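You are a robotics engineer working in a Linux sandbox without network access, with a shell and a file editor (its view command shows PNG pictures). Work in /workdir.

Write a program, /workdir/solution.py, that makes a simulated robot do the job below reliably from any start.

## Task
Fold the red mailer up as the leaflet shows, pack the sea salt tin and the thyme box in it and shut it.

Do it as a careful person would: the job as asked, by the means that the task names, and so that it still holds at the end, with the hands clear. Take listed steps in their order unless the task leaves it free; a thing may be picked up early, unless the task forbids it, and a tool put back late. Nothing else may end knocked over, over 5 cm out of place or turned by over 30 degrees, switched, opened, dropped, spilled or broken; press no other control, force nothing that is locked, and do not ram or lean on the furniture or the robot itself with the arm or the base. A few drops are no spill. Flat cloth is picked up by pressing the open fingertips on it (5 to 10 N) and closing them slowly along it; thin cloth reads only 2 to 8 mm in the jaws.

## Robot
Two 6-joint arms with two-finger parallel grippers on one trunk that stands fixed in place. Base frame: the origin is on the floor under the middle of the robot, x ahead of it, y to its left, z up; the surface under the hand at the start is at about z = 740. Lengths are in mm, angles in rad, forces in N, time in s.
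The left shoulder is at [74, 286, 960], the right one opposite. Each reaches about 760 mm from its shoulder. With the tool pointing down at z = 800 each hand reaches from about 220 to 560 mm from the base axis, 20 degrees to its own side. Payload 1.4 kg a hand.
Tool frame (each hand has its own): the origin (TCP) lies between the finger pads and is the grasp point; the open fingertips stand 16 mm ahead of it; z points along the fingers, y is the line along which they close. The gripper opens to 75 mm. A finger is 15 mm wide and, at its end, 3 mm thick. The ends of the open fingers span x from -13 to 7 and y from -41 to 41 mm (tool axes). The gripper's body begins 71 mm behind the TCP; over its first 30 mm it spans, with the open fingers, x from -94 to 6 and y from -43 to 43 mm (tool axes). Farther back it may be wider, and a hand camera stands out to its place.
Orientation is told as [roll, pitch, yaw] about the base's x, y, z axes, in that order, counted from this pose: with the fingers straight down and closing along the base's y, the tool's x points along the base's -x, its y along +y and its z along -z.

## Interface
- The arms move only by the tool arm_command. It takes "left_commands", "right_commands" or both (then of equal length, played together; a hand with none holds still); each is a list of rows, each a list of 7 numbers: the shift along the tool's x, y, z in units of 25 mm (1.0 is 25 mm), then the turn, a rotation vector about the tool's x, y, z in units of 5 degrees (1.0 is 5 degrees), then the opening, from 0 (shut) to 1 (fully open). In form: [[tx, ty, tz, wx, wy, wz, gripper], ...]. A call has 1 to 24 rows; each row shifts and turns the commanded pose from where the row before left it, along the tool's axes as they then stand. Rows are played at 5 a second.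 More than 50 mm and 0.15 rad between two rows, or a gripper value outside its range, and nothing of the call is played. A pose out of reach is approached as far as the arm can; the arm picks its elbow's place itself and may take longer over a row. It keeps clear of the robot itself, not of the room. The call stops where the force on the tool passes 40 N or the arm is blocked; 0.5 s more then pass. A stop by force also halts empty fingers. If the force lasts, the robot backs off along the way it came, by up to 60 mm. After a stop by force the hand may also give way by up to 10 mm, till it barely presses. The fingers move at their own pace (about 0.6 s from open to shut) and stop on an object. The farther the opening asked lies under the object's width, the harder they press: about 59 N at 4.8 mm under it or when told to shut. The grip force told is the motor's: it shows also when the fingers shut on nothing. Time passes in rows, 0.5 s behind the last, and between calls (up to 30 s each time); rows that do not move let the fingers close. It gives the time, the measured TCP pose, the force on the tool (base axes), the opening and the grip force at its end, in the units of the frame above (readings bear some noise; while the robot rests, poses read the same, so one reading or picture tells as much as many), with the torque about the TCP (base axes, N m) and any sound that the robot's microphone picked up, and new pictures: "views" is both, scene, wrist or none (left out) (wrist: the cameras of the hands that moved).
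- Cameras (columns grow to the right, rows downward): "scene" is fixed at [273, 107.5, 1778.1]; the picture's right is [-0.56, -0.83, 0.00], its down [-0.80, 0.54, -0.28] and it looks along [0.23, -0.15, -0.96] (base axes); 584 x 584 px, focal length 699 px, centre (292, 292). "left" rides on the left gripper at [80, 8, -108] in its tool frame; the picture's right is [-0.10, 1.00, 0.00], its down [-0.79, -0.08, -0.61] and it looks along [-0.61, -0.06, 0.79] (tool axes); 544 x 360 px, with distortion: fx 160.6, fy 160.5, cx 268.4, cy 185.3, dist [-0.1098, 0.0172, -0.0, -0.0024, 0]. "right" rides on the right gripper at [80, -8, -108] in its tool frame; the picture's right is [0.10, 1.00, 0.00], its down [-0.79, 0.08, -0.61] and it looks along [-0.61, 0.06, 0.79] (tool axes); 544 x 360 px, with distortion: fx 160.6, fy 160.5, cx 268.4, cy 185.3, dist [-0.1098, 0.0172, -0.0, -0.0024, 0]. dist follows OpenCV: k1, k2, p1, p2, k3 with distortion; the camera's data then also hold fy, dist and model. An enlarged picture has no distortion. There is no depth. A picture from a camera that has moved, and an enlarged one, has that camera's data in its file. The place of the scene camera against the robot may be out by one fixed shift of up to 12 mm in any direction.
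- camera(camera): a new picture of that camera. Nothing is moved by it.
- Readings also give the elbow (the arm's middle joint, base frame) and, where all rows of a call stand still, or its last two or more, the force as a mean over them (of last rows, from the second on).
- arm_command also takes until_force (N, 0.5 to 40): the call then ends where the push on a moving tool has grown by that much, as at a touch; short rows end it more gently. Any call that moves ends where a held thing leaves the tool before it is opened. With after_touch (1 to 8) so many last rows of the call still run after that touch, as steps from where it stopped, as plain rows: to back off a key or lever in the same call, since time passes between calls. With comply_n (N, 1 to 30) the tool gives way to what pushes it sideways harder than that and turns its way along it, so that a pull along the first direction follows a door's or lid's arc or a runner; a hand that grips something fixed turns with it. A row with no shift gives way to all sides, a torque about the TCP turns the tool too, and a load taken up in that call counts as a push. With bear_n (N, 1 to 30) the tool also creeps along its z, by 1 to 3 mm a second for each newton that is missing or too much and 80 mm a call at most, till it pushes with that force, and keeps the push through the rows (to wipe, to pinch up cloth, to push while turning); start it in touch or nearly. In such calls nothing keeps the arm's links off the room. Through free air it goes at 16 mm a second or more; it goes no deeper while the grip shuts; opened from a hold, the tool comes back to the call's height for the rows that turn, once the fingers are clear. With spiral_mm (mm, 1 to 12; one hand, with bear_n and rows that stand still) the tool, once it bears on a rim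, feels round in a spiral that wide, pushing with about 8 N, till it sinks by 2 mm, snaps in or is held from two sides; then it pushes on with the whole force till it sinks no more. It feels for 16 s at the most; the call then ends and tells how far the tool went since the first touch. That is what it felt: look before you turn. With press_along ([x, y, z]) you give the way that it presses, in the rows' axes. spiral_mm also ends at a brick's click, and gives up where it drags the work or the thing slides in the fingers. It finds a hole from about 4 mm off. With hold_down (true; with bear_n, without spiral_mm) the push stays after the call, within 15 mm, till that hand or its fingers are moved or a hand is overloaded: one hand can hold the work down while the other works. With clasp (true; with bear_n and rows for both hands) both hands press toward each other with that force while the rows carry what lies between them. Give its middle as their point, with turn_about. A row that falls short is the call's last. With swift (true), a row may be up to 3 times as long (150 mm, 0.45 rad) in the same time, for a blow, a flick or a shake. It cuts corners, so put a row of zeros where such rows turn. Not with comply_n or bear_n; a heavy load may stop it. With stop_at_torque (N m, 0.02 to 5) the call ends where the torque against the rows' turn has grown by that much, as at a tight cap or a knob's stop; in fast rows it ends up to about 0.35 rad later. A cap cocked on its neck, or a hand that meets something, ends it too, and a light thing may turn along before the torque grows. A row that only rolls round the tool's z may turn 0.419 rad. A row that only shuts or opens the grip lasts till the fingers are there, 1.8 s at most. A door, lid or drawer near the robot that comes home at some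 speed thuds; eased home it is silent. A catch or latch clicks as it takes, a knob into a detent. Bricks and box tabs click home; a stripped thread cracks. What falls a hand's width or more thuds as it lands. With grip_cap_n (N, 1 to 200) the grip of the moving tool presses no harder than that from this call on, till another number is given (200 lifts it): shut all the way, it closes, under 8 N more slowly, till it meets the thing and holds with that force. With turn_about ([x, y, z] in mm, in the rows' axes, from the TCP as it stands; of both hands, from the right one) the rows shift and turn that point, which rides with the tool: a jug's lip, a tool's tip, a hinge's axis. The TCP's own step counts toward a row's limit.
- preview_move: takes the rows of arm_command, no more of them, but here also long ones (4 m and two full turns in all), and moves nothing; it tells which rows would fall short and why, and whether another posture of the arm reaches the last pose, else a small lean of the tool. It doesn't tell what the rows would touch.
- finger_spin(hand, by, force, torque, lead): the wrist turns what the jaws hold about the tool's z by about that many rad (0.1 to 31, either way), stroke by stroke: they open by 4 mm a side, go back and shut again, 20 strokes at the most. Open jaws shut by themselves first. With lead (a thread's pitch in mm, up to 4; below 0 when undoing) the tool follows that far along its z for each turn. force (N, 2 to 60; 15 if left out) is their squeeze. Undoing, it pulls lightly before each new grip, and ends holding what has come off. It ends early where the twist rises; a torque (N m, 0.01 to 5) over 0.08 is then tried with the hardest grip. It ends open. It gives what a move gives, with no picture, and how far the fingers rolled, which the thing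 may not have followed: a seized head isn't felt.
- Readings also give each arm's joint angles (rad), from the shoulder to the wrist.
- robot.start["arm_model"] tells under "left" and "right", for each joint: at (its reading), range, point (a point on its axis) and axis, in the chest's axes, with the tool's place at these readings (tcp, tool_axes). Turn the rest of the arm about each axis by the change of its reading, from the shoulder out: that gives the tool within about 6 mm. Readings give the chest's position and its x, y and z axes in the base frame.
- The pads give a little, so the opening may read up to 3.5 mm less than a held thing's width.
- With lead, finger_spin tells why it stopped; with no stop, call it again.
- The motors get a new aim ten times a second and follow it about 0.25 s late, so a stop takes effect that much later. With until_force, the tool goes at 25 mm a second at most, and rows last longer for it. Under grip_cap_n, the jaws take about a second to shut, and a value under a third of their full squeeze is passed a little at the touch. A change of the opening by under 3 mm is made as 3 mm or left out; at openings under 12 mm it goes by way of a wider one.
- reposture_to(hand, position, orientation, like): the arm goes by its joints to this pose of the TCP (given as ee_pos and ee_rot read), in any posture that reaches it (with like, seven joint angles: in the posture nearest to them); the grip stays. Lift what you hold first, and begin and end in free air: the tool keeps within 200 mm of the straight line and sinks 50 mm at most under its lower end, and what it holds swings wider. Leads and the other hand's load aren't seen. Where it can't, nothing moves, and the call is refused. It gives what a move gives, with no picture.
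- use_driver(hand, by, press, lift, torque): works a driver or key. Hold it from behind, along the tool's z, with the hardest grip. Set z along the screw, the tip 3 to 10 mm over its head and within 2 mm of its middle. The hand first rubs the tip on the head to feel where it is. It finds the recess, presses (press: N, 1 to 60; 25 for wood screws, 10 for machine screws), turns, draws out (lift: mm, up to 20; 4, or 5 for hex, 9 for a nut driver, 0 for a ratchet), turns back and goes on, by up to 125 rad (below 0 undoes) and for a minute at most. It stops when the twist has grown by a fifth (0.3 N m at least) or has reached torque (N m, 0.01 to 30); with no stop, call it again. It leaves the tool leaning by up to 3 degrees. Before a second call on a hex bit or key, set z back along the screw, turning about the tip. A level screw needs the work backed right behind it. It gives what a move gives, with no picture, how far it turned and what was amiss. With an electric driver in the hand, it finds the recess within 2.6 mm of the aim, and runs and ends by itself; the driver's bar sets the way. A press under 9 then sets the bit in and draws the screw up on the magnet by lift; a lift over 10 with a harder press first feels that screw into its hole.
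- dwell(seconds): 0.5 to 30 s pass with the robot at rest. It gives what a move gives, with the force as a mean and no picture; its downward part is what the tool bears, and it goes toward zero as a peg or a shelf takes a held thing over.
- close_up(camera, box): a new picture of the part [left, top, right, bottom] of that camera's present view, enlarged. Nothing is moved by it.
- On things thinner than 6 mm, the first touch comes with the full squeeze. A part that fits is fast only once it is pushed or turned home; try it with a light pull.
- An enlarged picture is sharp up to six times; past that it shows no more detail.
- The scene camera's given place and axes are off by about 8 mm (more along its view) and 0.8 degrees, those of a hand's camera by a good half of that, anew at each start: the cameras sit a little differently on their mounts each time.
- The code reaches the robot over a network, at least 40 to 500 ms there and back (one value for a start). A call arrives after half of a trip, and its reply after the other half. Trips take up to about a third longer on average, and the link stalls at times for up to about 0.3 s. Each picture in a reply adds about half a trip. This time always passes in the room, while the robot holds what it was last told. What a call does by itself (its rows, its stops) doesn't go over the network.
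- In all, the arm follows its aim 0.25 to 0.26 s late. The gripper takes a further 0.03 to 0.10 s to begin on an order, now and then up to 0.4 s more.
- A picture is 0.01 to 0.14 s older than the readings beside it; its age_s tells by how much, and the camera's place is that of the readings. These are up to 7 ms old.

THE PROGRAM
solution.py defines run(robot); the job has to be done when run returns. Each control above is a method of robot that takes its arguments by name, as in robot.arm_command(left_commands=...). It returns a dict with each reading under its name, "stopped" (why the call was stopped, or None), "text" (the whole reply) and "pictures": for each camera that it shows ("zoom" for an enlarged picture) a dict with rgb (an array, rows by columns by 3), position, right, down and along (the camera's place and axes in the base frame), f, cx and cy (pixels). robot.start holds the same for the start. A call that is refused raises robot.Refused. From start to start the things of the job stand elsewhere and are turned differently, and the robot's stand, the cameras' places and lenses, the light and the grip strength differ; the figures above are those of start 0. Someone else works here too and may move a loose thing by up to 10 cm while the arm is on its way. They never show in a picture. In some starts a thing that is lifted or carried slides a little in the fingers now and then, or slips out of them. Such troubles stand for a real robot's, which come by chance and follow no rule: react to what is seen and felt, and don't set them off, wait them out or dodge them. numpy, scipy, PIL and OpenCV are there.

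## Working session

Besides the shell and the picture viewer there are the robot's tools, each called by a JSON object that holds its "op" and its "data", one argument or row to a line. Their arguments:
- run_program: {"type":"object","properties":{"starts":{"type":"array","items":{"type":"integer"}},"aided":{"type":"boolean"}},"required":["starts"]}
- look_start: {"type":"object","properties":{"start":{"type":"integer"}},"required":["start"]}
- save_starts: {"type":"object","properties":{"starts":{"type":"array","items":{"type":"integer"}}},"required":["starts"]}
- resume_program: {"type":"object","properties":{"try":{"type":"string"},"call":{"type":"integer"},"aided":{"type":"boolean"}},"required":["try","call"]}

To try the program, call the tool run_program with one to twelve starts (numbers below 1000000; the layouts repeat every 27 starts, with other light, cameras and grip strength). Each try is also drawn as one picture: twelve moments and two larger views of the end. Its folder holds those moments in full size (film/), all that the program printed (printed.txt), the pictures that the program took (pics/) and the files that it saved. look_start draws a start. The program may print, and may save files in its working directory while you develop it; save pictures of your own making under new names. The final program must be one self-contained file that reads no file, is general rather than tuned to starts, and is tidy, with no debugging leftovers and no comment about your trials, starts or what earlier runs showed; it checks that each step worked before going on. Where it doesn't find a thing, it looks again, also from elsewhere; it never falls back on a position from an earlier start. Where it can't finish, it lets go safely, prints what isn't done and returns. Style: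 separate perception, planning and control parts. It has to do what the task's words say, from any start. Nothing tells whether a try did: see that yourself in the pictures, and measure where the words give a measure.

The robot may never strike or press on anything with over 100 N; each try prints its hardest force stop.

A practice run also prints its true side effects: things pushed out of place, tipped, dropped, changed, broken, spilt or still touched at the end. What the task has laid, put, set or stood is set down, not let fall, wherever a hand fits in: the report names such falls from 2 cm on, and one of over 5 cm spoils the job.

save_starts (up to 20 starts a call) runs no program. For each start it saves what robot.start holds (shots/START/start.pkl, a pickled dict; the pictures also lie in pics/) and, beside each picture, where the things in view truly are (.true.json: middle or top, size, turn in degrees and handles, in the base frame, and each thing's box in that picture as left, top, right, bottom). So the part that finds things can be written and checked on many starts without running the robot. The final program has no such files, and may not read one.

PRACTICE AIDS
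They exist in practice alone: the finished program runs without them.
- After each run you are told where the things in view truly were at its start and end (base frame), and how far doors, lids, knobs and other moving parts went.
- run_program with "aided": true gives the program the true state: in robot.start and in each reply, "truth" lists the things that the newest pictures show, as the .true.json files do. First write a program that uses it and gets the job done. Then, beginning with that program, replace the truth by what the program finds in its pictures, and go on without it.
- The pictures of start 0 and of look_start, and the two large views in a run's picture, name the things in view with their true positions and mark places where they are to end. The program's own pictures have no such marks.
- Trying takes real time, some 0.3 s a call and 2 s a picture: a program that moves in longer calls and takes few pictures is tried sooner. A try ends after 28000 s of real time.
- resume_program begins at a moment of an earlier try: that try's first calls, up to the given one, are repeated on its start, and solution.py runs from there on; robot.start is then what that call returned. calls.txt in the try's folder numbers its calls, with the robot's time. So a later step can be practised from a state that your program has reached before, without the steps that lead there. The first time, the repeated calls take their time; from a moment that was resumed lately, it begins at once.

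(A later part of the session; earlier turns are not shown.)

```bash
cd /workdir; cat src/kin.py src/blank.py src/arm.py
```

```text
import functools
import itertools
import re

import cv2
import numpy as np
from scipy.spatial import ConvexHull
from scipy.spatial.transform import Rotation

# ---------------------------------------------------------------- geometry

X, Y, Z = np.eye(3)


def unit(v):
    v = np.asarray(v, float)
    return v / np.sqrt((v * v).sum(-1, keepdims=True) + 1e-18)


def sincos(degrees):
    return np.sin(np.radians(degrees)), np.cos(np.radians(degrees))


def rotvec(v):
    """Rotation matrix of a rotation vector."""
    x, y, z = v
    angle = np.sqrt(x * x + y * y + z * z)
    if angle < 1e-12:
        return np.eye(3)
    k = np.array([[0, -z, y], [z, 0, -x], [-y, x, 0]]) / angle
    return np.eye(3) + np.sin(angle) * k + (1 - np.cos(angle)) * k @ k


def rotlog(rot):
    return Rotation.from_matrix(rot).as_rotvec()


def turn(axis, degrees):
    return rotvec(unit(axis) * np.radians(degrees))


def pose(rot=None, pos=(0, 0, 0)):
    out = np.eye(4)
    if rot is not None:
        out[:3, :3] = rot
    out[:3, 3] = pos
    return out


def shift(vector):
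    return pose(None, vector)


def inverse(p):
    return pose(p[:3, :3].T, -p[:3, :3].T @ p[:3, 3])


def apply(p, points):
    return np.asarray(points, float) @ p[:3, :3].T + p[:3, 3]


def about(point, rot):
    """The pose that turns space by rot about a point."""
    point = np.asarray(point, float)
    return pose(rot, point - rot @ point)


def corners(low, high):
    return np.array(list(itertools.product(*zip(low, high))), float)


TOOL_DOWN = np.diag([-1.0, 1.0, -1.0])


def read_pose(reply, side):
    rot = Rotation.from_euler('xyz', reply[side + '_ee_rot']).as_matrix() @ TOOL_DOWN
    return pose(rot, reply[side + '_ee_pos'])


class Kinematics:
    """Forward and closed-form inverse kinematics of one arm."""

    USED = [0, 1, 3, 4, 5, 6]

    def __init__(self, model, chest):
        self.at = np.array(model['at'])[self.USED]
        self.range = np.array(model['range'])[self.USED]
        self.points = np.array(model['point'])[self.USED] + chest
        self.axes = np.array(model['axis'])[self.USED]
        self.tool = pose(Rotation.from_matrix(np.array(model['tool_axes']).T).as_matrix(),
                         np.array(model['tcp']) + chest)
        upright = np.array([0, 0, 0, 0, np.pi / 2, 0])
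        self.tool, self.points, self.axes = self.chain(upright)
        self.at = upright
        base, shoulder, elbow, pitch, yaw, roll = self.points
        self.base = np.array([base[0], base[1], shoulder[2]])
        self.offset = shoulder[0] - base[0]
        self.upper = np.linalg.norm(elbow - shoulder)
        self.fore = np.linalg.norm(pitch - elbow)
        self.crook = np.arctan2(pitch[0] - elbow[0], pitch[2] - elbow[2])
        self.link = yaw[2] - pitch[2]
        self.wrist = apply(inverse(self.tool), [roll[0], roll[1], yaw[2]])

    def chain(self, q):
        """Tool pose, and each joint's point and axis, at joint angles q."""
        total, points, axes = np.eye(4), [], []
        for point, axis, change in zip(self.points, self.axes, q - self.at):
            points.append(apply(total, point))
            axes.append(total[:3, :3] @ axis)
            total = total @ about(point, rotvec(unit(axis) * change))
        return total @ self.tool, np.array(points), np.array(axes)

    def forward(self, q):
        return self.chain(q)[0]

    def solve(self, tool):
        """Joint angles for a tool pose, and the least room (rad) left to any limit."""
        wrist = apply(tool, self.wrist) - self.base
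        heading = np.arctan2(wrist[1], wrist[0])
        radial = np.array([np.cos(heading), np.sin(heading), 0])
        across = np.array([-radial[1], radial[0], 0])
        along = tool[:3, 2]
        pitch = np.arctan2(along @ radial, along[2]) % (2 * np.pi)
        out = np.hypot(wrist[0], wrist[1]) - self.offset - self.link * np.sin(pitch)
        up = wrist[2] - self.link * np.cos(pitch)
        cosine = (out ** 2 + up ** 2 - self.upper ** 2 - self.fore ** 2) / (2 * self.upper * self.fore)
        bend = np.arccos(np.clip(cosine, -1, 1))
        q = np.zeros(6)
        q[0] = heading * np.sign(self.axes[0][2])
        q[1] = np.arctan2(out, up) - np.arctan2(self.fore * np.sin(bend), self.upper + self.fore * np.cos(bend))
        q[2] = bend - self.crook
        q[3] = pitch - q[1] - q[2]
        q[4] = np.pi / 2 - np.arcsin(np.clip(along @ across, -1, 1)) * np.sign(self.axes[4][0])
        rest = self.forward(q)[:3, :3].T @ tool[:3, :3]
        q[5] = np.arctan2(rest[1, 0], rest[0, 0]) * np.sign(self.axes[5][2])
        room = min((q - self.range[:, 0]).min(), (self.range[:, 1] - q).min(), bend if cosine < 1 else 1 - cosine)
        return q, room


# ---------------------------------------------------------------- the mailer
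# Mailer frame: origin under the middle of its floor, u to the right, v toward the lid, w up.

COUNTER = 740.0
BOARD = 3.0
HALF_DEPTH = 52.5

# name: (parent, point on the crease, direction of the crease, outline), all in the flat blank.
CENTRAL = {
    'floor': (None, None, None, [(88.2, -52.5), (88.2, 52.5)]),
    'front': ('floor', (0, -52.5), (-1, 0), [(0, -101.6), (6, -103.4), (9.7, -107.3), (11, -112.5),
                                            (85, -112.5), (85, -52.5)]),
    'back': ('floor', (0, 52.5), (1, 0), [(85, 52.5), (85, 113.6)]),
    'lid': ('back', (0, 113.6), (1, 0), [(77, 113.6), (77, 215.2)]),
    'tuck': ('lid', (0, 215.2), (1, 0), [(72.1, 215.2), (72.1, 247.6), (70.5, 255.5), (66.3, 262.2),
                                        (58.4, 267.6), (50.2, 269.2)]),
}
LATERAL = {
    'outer': ('floor', (88.2, 0), (0, -1), [(88.2, -52.3), (93.3, -53.7), (149.3, -53.7), (149.3, 53.7),
                                           (93.3, 53.7), (88.2, 52.3)]),
    'top': ('outer', (149.3, 0), (0, -1), [(149.3, -49.4), (156, -49.1), (156, 49.1), (149.3, 49.4)]),
    'inner': ('top', (156, 0), (0, -1), [(156, -49.1), (214, -46.4), (214, 46.4), (156, 49.1)]),
    'front_ear': ('front', (85, 0), (0, -1), [(85, -110.6), (107.3, -109.3), (132.6, -94.9), (132.6, -59.6),
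                                             (128.8, -55.8), (85, -55.8)]),
    'back_ear': ('back', (85, 0), (0, -1), [(85, 55.8), (128.8, 55.8), (132.6, 59.6), (132.6, 94.9),
                                           (107.3, 109.3), (85, 110.6)]),
    'wing': ('lid', (77, 0), (0, -1), [(77, 116.3), (85.5, 117.4), (94.3, 121), (103.3, 127.4), (110.8, 134.6),
                                      (120, 146), (128.1, 158.4), (128.1, 189.5), (77, 208)]),
}


def all_panels():
    """Both halves of the blank; the panels of the sides are named (name, -1) and (name, 1)."""
    panels = {}
    for name, (parent, point, axis, half) in CENTRAL.items():
        outline = half + [(-u, v) for u, v in half[::-1] if u]
        panels[name] = (parent, point, axis, np.array(outline, float))
    for name, (parent, point, axis, outline) in LATERAL.items():
        for s in (-1, 1):
            panels[name, s] = (parent if parent in CENTRAL else (parent, s), (s * point[0], 0), (0, s * axis[1]),
                               np.array([(s * u, v) for u, v in outline[::s]], float))
    return panels


PANELS = all_panels()
HINGES = list(PANELS)[1:]
FREEDOMS = ['x', 'y', 'lift', 'yaw', 'tip', 'roll'] + HINGES
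FLAT = dict.fromkeys(FREEDOMS, 0.0)


def place(x, y, yaw):
    return pose(turn(Z, yaw), [x, y, COUNTER])


def frame(state):
    """The pose of the mailer's floor. A half-made mailer may tip back on to its lid."""
    tilt = rotvec(np.radians([-state['tip'], state['roll'], 0]))
    return place(state['x'], state['y'], state['yaw']) @ shift(state['lift'] * Z) @ about(HALF_DEPTH * Y, tilt)


def panel_poses(angles):
    """For each panel the pose that takes it from the flat blank to its folded place (angles in degrees)."""
    poses = {'floor': np.eye(4)}
    for name in HINGES:
        parent, point, axis, _ = PANELS[name]
        poses[name] = poses[parent] @ about((*point, BOARD / 2), turn((*axis, 0), angles.get(name, 0)))
    return poses


def border_points(spacing=5):
    """Points round all panels of the blank: panel number, place, outward normal, and whether on a cut edge."""
    rows = []
    outlines = [panel[3].astype(np.float32) for panel in PANELS.values()]
    for number, outline in enumerate(outlines):
        for a, b in zip(outline, np.roll(outline, -1, 0)):
            count = int(np.linalg.norm(b - a) / spacing)
            normal = unit([b[1] - a[1], a[0] - b[0]])
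            for point in a + np.outer(np.arange(count) + 0.5, b - a) / max(count, 1):
                cut = all(cv2.pointPolygonTest(other, tuple(point + normal), False) < 0 for other in outlines)
                on_tab = abs(point[0]) > 213 and 14 < abs(point[1]) < 40
                if not on_tab:
                    rows.append((number, (*point, BOARD / 2), (*normal, 0), cut))
    return [np.array(column) for column in zip(*rows)]


def hangs_on(name, hinge):
    return name is not None and (name == hinge or hangs_on(PANELS[name][0], hinge))


# ---------------------------------------------------------------- model of an arm

TIP = np.array([0, 0, 16.0])
STROKE = 75.0
STIFFNESS = np.array([80, 80, 80, 10, 10, 10.0])            # N m per rad
FRICTION = np.array([0.6, 0.4, 0.48, 0.16, 0.16, 0.145])    # N m
FRICTION_SHARE = np.array([0.15, 0.176, 0.176, 0.06, 0.1, 0.1])
DROOP = np.array([0, 0.67, 0.2, 0, 0, 0])                   # mrad per N m of the arm's weight
STAND_EDGE, STAND_LEVEL, STAND_HALF = 159.0, 832.0, 38.0    # the beam that the arms stand on, with a margin
FINGER = np.array([(x, y, z) for z, back, thick in ((17, -6, 4), (-25, -50, 18), (-48, -92, 28), (-71, -92, 28))
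                   for x in (back, 8) for y in (-1, thick)], float)
HAND = [corners((-94, -48, -101), (6, 48, -66)), corners((-80, -36, -200), (-8, 36, -101)),
        corners((0, -12, -138), (70, 12, -115)), corners((60, -26, -138), (104, 26, -96))]
BALL = unit(np.vstack([corners((-1, -1, -1), (1, 1, 1)), np.eye(3), -np.eye(3)]))


def camera_pose(picture):
    axes = np.transpose([picture['right'], picture['down'], picture['along']])
    return pose(Rotation.from_matrix(axes).as_matrix(), picture['position'])


def nudge(errors):
    """A small shift (mm) and turn (mrad) of a camera in its own axes."""
    return pose(rotvec(errors[3:6] / 1000), errors[:3])


def nudge_effects(camera):
    return np.kron(np.diag([1, 0.001]), camera[:3, :3])


class ArmModel:
    """Where hand and camera truly are, given the motors' angles and the arm's errors."""

    OFFSET, SAG, PLAY, BASE, MOUNT = slice(0, 6), slice(6, 12), slice(12, 18), slice(18, 21), slice(21, 27)
    MEAN = [0] * 6 + [0, 1, 2, 5, 3, 0] + [-3.8, -2, -1, -1, -1.5, -1.3] + [0] * 9
    SPREAD = [25] * 6 + [0.01, 1, 1.5, 4, 4, 1] + [1] * 6 + [5] * 3 + [6] * 3 + [7] * 3

    def __init__(self, side, start):
        self.kin = Kinematics(start['arm_model'][side], np.array([0, 0, round(start['chest position'][2])]))
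        self.errors = np.array(self.MEAN, float)
        self.mount = inverse(read_pose(start, side)) @ camera_pose(start['pictures'][side])

    def torques(self, q, force=(0, 0, 0), at=TIP):
        """Joint torques from the arm's weight, and those that make the tool's point push with a force."""
        tool, points, axes = self.kin.chain(q)
        masses = np.array([0, 1.4, 1.0, 0.45, 0.4, 0.7])
        centres = np.vstack([(points[:4] + points[1:5]) / 2, points[5], apply(tool, [-40, 0, -90])])
        beyond = np.triu(np.tile(masses, (6, 1)))
        moments = (beyond @ centres - beyond.sum(1)[:, None] * points) / 1000
        weight = -9.81 * (moments[:, 1] * axes[:, 0] - moments[:, 0] * axes[:, 1])
        return weight, np.cross(axes, (apply(tool, at) - points) / 1000) @ np.asarray(force, float)

    def bend(self, load, sense, errors):
        return (errors[self.OFFSET] + errors[self.SAG] * load + errors[self.PLAY] * sense) / 1000

    def true_pose(self, motors, sense, force=(0, 0, 0), at=TIP):
        weight, push = self.torques(motors, force, at)
        q = motors + self.bend(weight - push, sense, self.errors)
        return shift(self.errors[self.BASE]) @ self.kin.forward(q)

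    def camera(self, motors, sense, force, at):
        """The camera's true pose, and how each error shifts (3 rows) and turns (3 rows) it."""
        load = np.subtract(*self.torques(motors, force, at))
        tool, points, axes = self.kin.chain(motors + self.bend(load, sense, self.errors))
        camera = tool @ self.mount @ nudge(self.errors[self.MOUNT])
        joints = np.vstack([np.cross(axes, camera[:3, 3] - points).T, axes.T]) / 1000
        effects = np.hstack([joints, joints * load, joints * sense, np.eye(6, 3), nudge_effects(camera)])
        return shift(self.errors[self.BASE]) @ camera, effects

    def solids(self, tool, gap):
        """Convex pieces that enclose hand and arm."""
        points = self.kin.chain(self.joints(tool)[0])[1] + self.errors[self.BASE]
        finger = FINGER + gap / 2 * Y
        return ([apply(tool, part) for part in (finger, finger * (1, -1, 1), *HAND)]
                + [np.vstack([a + 52 * BALL, b + 52 * BALL]) for a, b in zip(points[1:4], points[2:5])])

    def joints(self, tool):
        return self.kin.solve(shift(-self.errors[self.BASE]) @ tool)

    def order(self, q, sense, force, at):
        """The motor angles to ask for, so that the links come to rest at q and push with the force."""
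        weight, push = self.torques(q, force, at)
        friction = FRICTION + FRICTION_SHARE * np.abs(weight - push)
        return (q - self.bend(weight - push, sense, self.errors) - DROOP * weight / 1000
                + (push + friction * sense) / STIFFNESS)

    def off_the_stand(self, q):
        """The tool pose at q, moved ahead as far as wrist, hand and camera need to clear the robot's stand."""
        tool, points, _ = self.kin.chain(q)
        centres = np.vstack([points[3:5], apply(tool, [(-44, 0, -85), (86, 0, -122)])])
        radii = np.array([54, 64, 74, 32.0])
        height = np.maximum(0, np.abs(centres[:, 2] - STAND_LEVEL) - STAND_HALF)
        reach = np.sqrt(np.maximum(0, radii ** 2 - height ** 2)) - 3 * np.maximum(0, height - radii)
        return shift(X * max(0, (STAND_EDGE + reach - centres[:, 0]).max())) @ tool
```

```bash
cd /workdir; cat src/see.py src/plan.py src/ctl.py src/eyes.py dev/d1.py
```

```text
# ---------------------------------------------------------------- perception

RED = 0.2
BORDER_PANEL, BORDER_POINT, BORDER_NORMAL, BORDER_CUT = border_points()
MOVED_BY = np.array([[key not in PANELS or hangs_on(name, key) for key in FREEDOMS] for name in PANELS])
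SIDES = [ConvexHull(panel[3]).equations for panel in PANELS.values()]


def project(lens, local):
    """Pixels of points given in a camera's axes."""
    x, y = np.moveaxis(local[..., :2] / np.maximum(local[..., 2:], 3), -1, 0)
    if 'dist' in lens:
        k1, k2, p1, p2, _ = lens['dist']
        square = np.minimum(x * x + y * y, 9)
        scale = 1 + k1 * square + k2 * square ** 2 + np.clip(2 * p1 * y + 2 * p2 * x, -0.1, 0.1)
        x, y = x * scale + p2 * square, y * scale + p1 * square
    return np.stack([lens['cx'] + lens['f'] * x, lens['cy'] + lens.get('fy', lens['f']) * y], -1) - 0.5


def sample(image, pixels):
    """An image at a table of pixels; zero outside it."""
    pixels = np.clip(pixels, -9, 9999).astype(np.float32)
    return cv2.remap(image, pixels[..., 0], pixels[..., 1], cv2.INTER_LINEAR)


def paint(mask, pixels, value=1):
    hull = cv2.convexHull(np.round(np.clip(pixels, -2e4, 2e4) * 8).astype(np.int32))
    cv2.fillConvexPoly(mask, hull, value, cv2.LINE_8, 3)


class View:
    """A picture, the place of its camera, and which part of it the robot does not hide."""

    SHRINK = 3

    def __init__(self, name, picture, locate, solids):
        self.name, self.lens, self.locate = name, picture, locate
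        self.pose = locate()[0]
        self.rgb = cv2.GaussianBlur(picture['rgb'].astype(np.float32), (0, 0), 0.7)
        r, g, b = np.moveaxis(self.rgb, -1, 0)
        self.red = (r - 2 * g + b) / (r + g + 40)
        self.clear = np.ones_like(r)
        for solid in solids:
            local = apply(inverse(self.pose), solid)
            if np.linalg.norm(local.mean(0)) > 60 and local[:, 2].max() > 10:
                paint(self.clear, project(picture, local), 0)
        self.clear = cv2.erode(self.clear, np.ones((7, 7)), borderValue=0)
        vote = np.where(self.red > RED, 1, -self.clear).astype(np.float32)
        self.vote = cv2.resize(vote, None, fx=1 / self.SHRINK, fy=1 / self.SHRINK, interpolation=cv2.INTER_AREA)

    def pixels(self, points):
        return project(self.lens, apply(inverse(self.pose), points))


def climb(score, start, steps, rounds):
    """Pattern search: better the entries of a dict one at a time, with steps that halve each round."""
    best, top = dict(start), score(start)
    for level in range(rounds):
        for _ in range(4):
            before = top
            for key, sign in itertools.product(steps, (1, -1)):
                while (value := score(trial := {**best, key: best[key] + sign * steps[key] / 2 ** level})) > top:
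                    best, top = trial, value
            if top == before:
                break
    return best, top


@functools.lru_cache(8)
def folded_corners(angles):
    poses = panel_poses(dict(zip(HINGES, angles)))
    parts = [apply(poses[name], np.insert(panel[3], 2, BOARD / 2, 1)) for name, panel in PANELS.items()]
    return np.vstack(parts), np.cumsum([len(part) for part in parts])[:-1]


def silhouette(view, state):
    points, cuts = folded_corners(tuple(state[name] for name in HINGES))
    mask = np.zeros_like(view.vote)
    for part in np.split((view.pixels(apply(frame(state), points)) + 0.5) / view.SHRINK - 0.5, cuts):
        paint(mask, part)
    return mask


def overlap(views, state):
    """Red pixels, less others, inside the outline that the mailer would have."""
    return sum(float(np.vdot(silhouette(view, state), view.vote)) for view in views)


def search_mailer(views, state):
    """The place on the counter, and the turn, at which a mailer folded like this matches the views best."""
    score = functools.partial(overlap, views)
    seeds = [max(({**state, 'x': x, 'y': y, 'yaw': yaw} for x in range(280, 600, 60) for y in range(-270, 300, 60)),
                 key=score) for yaw in range(-180, 180, 20)]
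    return max((climb(score, seed, {'x': 24, 'y': 24, 'yaw': 8}, 3) for seed in sorted(seeds, key=score)[-5:]),
               key=lambda found: found[1])[0]


def first_hit(eye, targets, poses):
    """For rays from the eye: how far before each target the first panel is met; minus infinity for none."""
    share = np.full(len(targets), np.inf)
    for panel, sides in zip(poses, SIDES):
        back = inverse(panel)
        start, ray = apply(back, eye), (targets - eye) @ back[:3, :3].T
        along = (BOARD / 2 - start[2]) / (ray[:, 2] + 1e-9)
        inside = ((start + along[:, None] * ray)[:, :2] @ sides[:, :2].T + sides[:, 2]).max(1) < 0.5
        share = np.where(inside & (along > 0), np.minimum(share, along), share)
    return (1 - share) * np.linalg.norm(targets - eye, axis=1)


def red_borders(view, poses):
    """Points at which the view should show red ending: their panel numbers, places and outward directions."""
    eye, rots = view.pose[:3, 3], poses[BORDER_PANEL, :3, :3]
    points = np.einsum('nij,nj->ni', rots, BORDER_POINT) + poses[BORDER_PANEL, :3, 3]
    normals, faces, sight = np.einsum('nij,nj->ni', rots, BORDER_NORMAL), rots[:, :, 2], unit(eye - points)
    facing = np.sign((faces * sight).sum(1))[:, None]
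    outward = unit(np.cross(np.cross(faces, normals), sight)) * facing
    points = points + BOARD / 2 * np.where(BORDER_CUT[:, None], faces * facing, outward)
    shows_cut = BORDER_CUT & ((normals * sight).sum(1) > 0.55)
    beside = first_hit(eye, points + 3 * outward, poses)
    seen = (first_hit(eye, points, poses) < 2) & np.where(shows_cut, beside < -4, np.isinf(beside))
    seen &= (sample(view.clear, view.pixels(points)[None])[0] > 0.9) & ((points - eye) @ view.pose[:3, 2] > 30)
    return BORDER_PANEL[seen], points[seen], outward[seen]


def border_offsets(view, points, outward, reach):
    """How far (mm) outside each point the red really ends, nan if not within reach, and the size of a pixel there."""
    grain = 1 / np.linalg.norm(view.pixels(points + outward) - view.pixels(points), axis=1).clip(0.2)
    scale = np.maximum(1, grain)
    steps = np.arange(-reach - 1.5, reach + 1.6, 0.5)
    pixels = view.pixels(points[:, None] + steps[:, None] * (outward * scale[:, None])[:, None])
    red, clear = sample(view.red, pixels) - RED, sample(view.clear, pixels)
    inner, outer = red[:, 3:-3], red[:, 4:-2]
    ends = (inner > 0) & (outer <= 0) & (red[:, :-6] > 0) & (red[:, 6:] < -0.04) & (clear[:, 6:] > 0.9)
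    places = np.where(ends, steps[3:-3] + 0.5 * inner / np.maximum(inner - outer, 1e-6), np.inf)
    nearest = places[np.arange(len(places)), np.abs(places).argmin(1)]
    return np.where(np.isinf(nearest), np.nan, nearest * scale), grain


def freedom_twists(state, poses):
    """For each freedom of the mailer, the velocity at the base's origin and the spin that one unit of it gives."""
    pivot = apply(poses[0], HALF_DEPTH * Y)
    axles = [((state['x'], state['y'], 0), Z), (pivot, -poses[0, :3, 0]), (pivot, poses[0, :3, 1])]
    axles += [(apply(panel, (*PANELS[name][1], BOARD / 2)), panel[:3, :2] @ PANELS[name][2])
              for name, panel in zip(HINGES, poses[1:])]
    return np.vstack([np.eye(3, 6), np.radians([[*np.cross(point, axis), *axis] for point, axis in axles])])


def fit_mailer(views, state, prior, spreads, reaches, unknown=None):
    """Gauss-Newton fit of the mailer's borders to the views.

    Each view may be a little off. unknown maps camera names to (errors, spreads) that are fitted too, in place.
    Gives the state, its standard deviations, and for each panel the share of its expected border that was found.
    """
    unknown = unknown or {}
    jitter = [0.4] * 3 + [1.2] * 3 + [0.5] if unknown else [0.8] * 3 + [2.0] * 3 + [0.4]
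    values = {'mailer': np.array([state[key] for key in FREEDOMS], float)}
    means, widths = [[prior[key] for key in FREEDOMS]], [[spreads[key] for key in FREEDOMS]]
    for view in views:
        values[view] = np.zeros(7)
        means.append(np.zeros(7))
        widths.append([0.3] * 6 + [0.5] if view.name == 'scene' else jitter)
    for name, (errors, spread) in unknown.items():
        values[name] = errors
        means.append(errors.copy())
        widths.append(spread)
    means, weights = np.concatenate(means), 1 / np.concatenate(widths) ** 2
    slots = dict(zip(values, np.split(np.arange(len(means)), np.cumsum([len(part) for part in values.values()]))))
    for reach in reaches:
        state = dict(zip(FREEDOMS, values['mailer']))
        poses = frame(state) @ np.array(list(panel_poses(state).values()))
        twists = freedom_twists(state, poses)
        matrix, pull = np.diag(weights), weights * (means - np.concatenate(list(values.values())))
        expected, found = np.zeros((2, len(PANELS)))
        for view in views:
            camera, effects = view.locate()
            view.pose = camera @ nudge(values[view])
            panels, points, outward = red_borders(view, poses)
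            if not len(points):
                continue
            offsets, grain = border_offsets(view, points, outward, reach)
            offsets -= values[view][6] * grain
            noise = np.hypot(0.3 + reach / 6, grain / 2)
            trust = np.nan_to_num(1 / (1 + (offsets / noise / 2) ** 2) ** 2) / noise ** 2
            by_mailer = np.hstack([outward, np.cross(points, outward)]) @ twists.T * MOVED_BY[panels]
            by_camera = -np.hstack([outward, np.cross(points - camera[:3, 3], outward)])
            columns = [by_mailer, by_camera @ nudge_effects(camera), grain[:, None]]
            used = [*slots['mailer'], *slots[view]]
            if view.name in unknown:
                columns.append(by_camera @ effects)
                used += list(slots[view.name])
            slopes = np.hstack(columns)
            matrix[np.ix_(used, used)] += slopes.T @ (slopes * trust[:, None])
            pull[used] += slopes.T @ (trust * np.nan_to_num(offsets))
            expected += np.bincount(panels, minlength=len(PANELS))
            found += np.bincount(panels, np.abs(offsets) < 2 * noise, len(PANELS))
        change = np.linalg.solve(matrix, pull)
        for key, part in values.items():
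            part += change[slots[key]]
    deviations = dict(zip(FREEDOMS, np.sqrt(np.diag(np.linalg.inv(matrix)))))
    return dict(zip(FREEDOMS, values['mailer'])), deviations, (found, expected)


# ---------------------------------------------------------------- planning
# Hand poses are given in the mailer's frame for the right hand (s = 1) and mirrored for the left (s = -1).

SURVEY = (430, -60, 200, 20, 0, -90)
WATCH = (230, 30, 130, 25, 0, -90)
CALIBRATION = [(20, 40, 70, 10, -20, 35), (110, -50, 110, 10, 20, 15), (20, 60, 120, -20, -35, -60),
               (0, 40, 70, -20, -20, -145), (100, -30, 80, 45, 25, -165), (100, -40, 120, 35, -30, -130),
               (-20, 70, 70, 45, -30, -130), WATCH]


def tilted(s, u, v, w, out, back, heading, at=TIP):
    """The hand with its point at (u, v, w), leaning outward and toward the lid, its camera on the heading's side."""
    rot = rotvec(np.radians([-back, s * out, 0])) @ turn(Z, 270 + s * (heading - 90)) @ TOOL_DOWN
    return pose(rot, [s * u, v, w] - rot @ at)


def up(height, tool):
    return shift(height * Z) @ tool


# ---------------------------------------------------------------- control

class Blocked(Exception):
    """A move was stopped or fell short."""


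def blend(a, b, share, at=TIP):
    """A pose between two others; the tool's point goes straight."""
    rot = a[:3, :3] @ rotvec(rotlog(a[:3, :3].T @ b[:3, :3]) * share)
    return pose(rot, apply(a, at) * (1 - share) + apply(b, at) * share - rot @ at)


def steps_between(a, b, length, angle):
    return int(max(np.linalg.norm(a[:3, 3] - b[:3, 3]) / length,
                   np.linalg.norm(rotlog(a[:3, :3].T @ b[:3, :3])) / angle)) + 1


def pace(a, b, count):
    """The shares of a move at which its rows end: even, but shorter as the hand comes down to the counter."""
    top, bottom = apply(a, TIP)[2] - COUNTER, apply(b, TIP)[2] - COUNTER
    shares = [0.0]
    while shares[-1] < 1 - 1e-6:
        height = top + (bottom - top) * shares[-1]
        shares.append(shares[-1] + min(1 / count, max(4, height / 4) / max(top - bottom, 1)))
    return np.array(shares[1:]) / shares[-1]


def within_limits(poses, plan):
    """The plan with each step that is too long for one row cut up."""
    out = []
    for step in plan:
        count = max(steps_between(a, b, 47, 0.145) for a, (b, _) in zip(poses, step))
        out += [[(blend(a, b, k / count), gap) for a, (b, gap) in zip(poses, step)] for k in range(1, count)] + [step]
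        poses = [b for b, _ in step]
    return out


class Arm:
    """Turns true poses and forces of one hand into rows, making up for the joints' friction and softness."""

    def __init__(self, side, start):
        self.side = side
        self.model = ArmModel(side, start)
        self.rows = []
        self.sense = np.zeros(6)
        self.force, self.at = np.zeros(3), TIP
        self.gap = STROKE
        self.read(start)
        self.restart()

    def read(self, reply):
        self.reading = read_pose(reply, self.side)
        self.motors = self.model.kin.solve(self.reading)[0]
        self.width = reply[self.side + '_finger_gap']
        self.felt = np.array(reply[self.side + '_wrist_force'])

    def restart(self):
        """Go on from the measured pose, as the robot does after a stop."""
        self.command = self.reading
        self.sense, self.trim, self.force = np.zeros(6), np.zeros(6), np.zeros(3)
        self.aim = self.pose

    @property
    def pose(self):
        return self.model.true_pose(self.motors, self.sense, self.force, self.at)

    def to(self, goal=None, gap=None, force=(0, 0, 0), at=TIP, step=30.0, rows=1):
        """Queue a straight move; gap and force change evenly along it."""
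        goal = self.aim if goal is None else goal
        gap = self.gap if gap is None else gap
        force, at = np.asarray(force, float), np.asarray(at, float)
        last = self.model.joints(self.aim)[0]
        for share in pace(self.aim, goal, max(rows, steps_between(self.aim, goal, step, 0.11))):
            q = self.model.joints(blend(self.aim, goal, share, at))[0]
            self.sense = np.clip(self.sense + (q - last) * 700, -1, 1)
            self.trim = self.trim * np.exp(-np.abs(q - last).max() / 0.3)
            last = q
            order = self.model.order(q, self.sense, self.force + (force - self.force) * share,
                                     self.at + (at - self.at) * share)
            self.queue(self.model.off_the_stand(order + self.trim), self.gap + (gap - self.gap) * share)
        self.aim, self.gap, self.force, self.at = goal, gap, force, at
        return self

    def queue(self, command, gap):
        self.rows.append((command, gap))

    def row(self, command, gap):
        """The robot's row from the pose last asked for to the next."""
        change = inverse(self.command) @ command
        self.command = command
        return [*(change[:3, 3] / 25).tolist(), *(np.degrees(rotlog(change[:3, :3])) / 5).tolist(),
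                float(np.clip(gap / STROKE, 0, 1))]

    def miss(self):
        """How far the tool's working point is from its aim."""
        return apply(self.pose, self.at) - apply(self.aim, self.at)

    def correct(self, gain=0.8):
        """Queue a row that takes up what the joints lack of the aim."""
        q = self.model.joints(self.aim)[0]
        lack = q - self.model.joints(self.pose)[0]
        turning = (lack * self.sense < 0.7 * np.abs(lack)) & (np.abs(lack) > 0.004)
        self.sense = np.where(turning, 0.85 * np.sign(lack), self.sense)
        self.trim = self.trim + lack * np.where(turning, 0.4 * gain, gain)
        return self.to(force=self.force, at=self.at)


class Rig:
    """Both arms and the link to the robot."""

    def __init__(self, robot):
        self.robot = robot
        self.arms = {-1: Arm('left', robot.start), 1: Arm('right', robot.start)}
        self.clicks = 0

    def play(self, **options):
        """Send the queued moves of both arms together."""
        busy = [arm for arm in self.arms.values() if arm.rows]
        count = max((len(arm.rows) for arm in busy), default=0)
        plan = [[arm.rows[min(k, len(arm.rows) - 1)] for arm in busy] for k in range(count)]
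        for arm in busy:
            arm.rows = []
        while plan:
            plan = within_limits([arm.command for arm in busy], plan)
            rows = {arm.side + '_commands': [arm.row(*step[n]) for step in plan[:24]] for n, arm in enumerate(busy)}
            reply = self.ask('arm_command', **rows, **options)
            stop = reply['stopped'] or ('a pose was out of reach' if 'out of reach' in reply['text'] else '')
            slip = re.search(r'row (\d+).*left the tool', stop)
            if stop and not slip:
                for arm in busy:
                    arm.restart()
                raise Blocked(stop)
            for arm in busy if slip else ():
                arm.command = arm.reading
            plan = plan[min(int(slip[1]), len(plan) - 1) if slip else 24:]

    def ask(self, control, **arguments):
        """Call one of the robot's controls, and note the readings and sounds that come back."""
        reply = getattr(self.robot, control)(**arguments)
        self.clicks += sum(line.count('click') for line in reply['text'].splitlines() if line.startswith('heard'))
        for arm in self.arms.values():
            if arm.side + '_ee_pos' in reply:
                arm.read(reply)
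        return reply

    def settle(self, *arms, within=1.5, tries=4):
        """Play, then correct until the hands are at their aims."""
        self.play()
        for _ in range(tries):
            off = [arm.correct() for arm in arms if np.linalg.norm(arm.miss()) > within]
            if not off:
                break
            self.play()


class Eyes:
    """Takes pictures, and knows where each camera truly is."""

    SCENE_SPREAD = [7] * 3 + [12] * 3

    def __init__(self, rig):
        self.rig = rig
        self.hands = {arm.side: arm for arm in rig.arms.values()}
        self.lenses = rig.robot.start['pictures']
        self.scene_errors = np.zeros(6)

    def locate_scene(self):
        camera = camera_pose(self.lenses['scene']) @ nudge(self.scene_errors)
        return camera, nudge_effects(camera)

    def locator(self, name, picture=None):
        if name == 'scene':
            return self.locate_scene
        arm = self.hands[name]
        motors = arm.model.kin.solve(camera_pose(picture) @ inverse(arm.model.mount))[0] if picture else arm.motors
        return functools.partial(arm.model.camera, motors, arm.sense, arm.force, arm.at)

    def view(self, name, points=None):
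        """A whole picture, or a close-up of some points; None if these are out of the camera's sight."""
        if points is None:
            picture = self.rig.ask('camera', camera=name)['pictures'][name]
        else:
            size = np.array(self.lenses[name]['rgb'].shape[1::-1])
            pixels = project(self.lenses[name], apply(inverse(self.locator(name)()[0]), points))
            low, high = np.clip(pixels.min(0) - 15, 0, size), np.clip(pixels.max(0) + 15, 0, size)
            if (high - low).min() < 35:
                return None
            picture = self.rig.ask('close_up', camera=name, box=[int(n) for n in (*low, *high)])['pictures']['zoom']
        solids = [solid for arm in self.hands.values() for solid in arm.model.solids(arm.pose, arm.width)]
        return View(name, picture, self.locator(name, picture), solids)

    def views(self, points=None):
        self.rig.play()
        return [view for name in self.lenses if (view := self.view(name, points))]

    def unknowns(self):
        return {'scene': (self.scene_errors, self.SCENE_SPREAD),
                **{name: (arm.model.errors, arm.model.SPREAD) for name, arm in self.hands.items()}}
import pickle
np.set_printoptions(precision=1,suppress=True,linewidth=200)
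def dump(v): return dict(name=v.name,lens={k:x for k,x in v.lens.items() if k!='rgb'},jpg=cv2.imencode('.png',v.lens['rgb'])[1],clear=cv2.imencode('.png',v.clear.astype('u1'))[1],pose=v.locate()[0])
def run(robot):
    g=Rig(robot); e=Eyes(g); B=place(385,0,-90); truth={}; ask=g.ask
    def ask2(c,**k):
        r=ask(c,**k); truth.update({t['name']:t for t in r.get('truth',[])}); return r
    g.ask=ask2
    for s,a in g.arms.items(): a.to(B@tilted(s,*SURVEY))
    V=e.views(); st=search_mailer(V,FLAT)
    for s,a in g.arms.items():
        for p in CALIBRATION: a.to(B@tilted(s,*p),0,step=40); g.play(); V.append(e.view(a.side))
        a.to(B@tilted(s,*SURVEY),75); g.play()
    sp={**dict.fromkeys(FREEDOMS,.1),'x':30,'y':30,'yaw':10,'tip':.01,'roll':.01,'lift':.01}
    r,d,(f,x)=fit_mailer(V,st,st,sp,(40,30,24,16,10,6,4,3,2,2),e.unknowns()); t=truth['red mailer']
    print([round(st[k]) for k in('x','y','yaw')],[round(r[k]) for k in('x','y','yaw')],t['centre'],t['yaw'],'%.2f'%(f.sum()/x.sum()))
    G=frame(r)@inverse(place(*t['centre'][:2],t['yaw'])); M=frame(r)
    for s,a in g.arms.items(): a.to(B@tilted(s,*WATCH))
    W=e.views(apply(M,folded_corners((0,)*16)[0]))
    for s,n in((-1,'sea salt tin'),(1,'thyme box')): W+=e.views(apply(G,truth[n]['centre'])+corners((-50,-50,0),(50,50,1)))
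    for s,a in g.arms.items():
        T=place(r['x'],r['y'],-90)@tilted(s,20,-20,3,10,0,-90); a.to(up(60,T),0); a.to(up(8,T)); g.settle(a); a.to(T,step=3); z=[]
        for F in(5,10,20,10): a.to(force=-F*Z,rows=3); g.play(); z.append(apply(a.pose,TIP)[2]-743)
        print('touch',np.array(z)); a.to(rows=2); a.to(up(60,T)); a.to(B@tilted(s,*SURVEY)); g.play()
    pickle.dump(dict(V=[dump(v) for v in V],W=[dump(v) for v in W],truth=truth,G=G,state=r),open('data.pkl','wb'))
```

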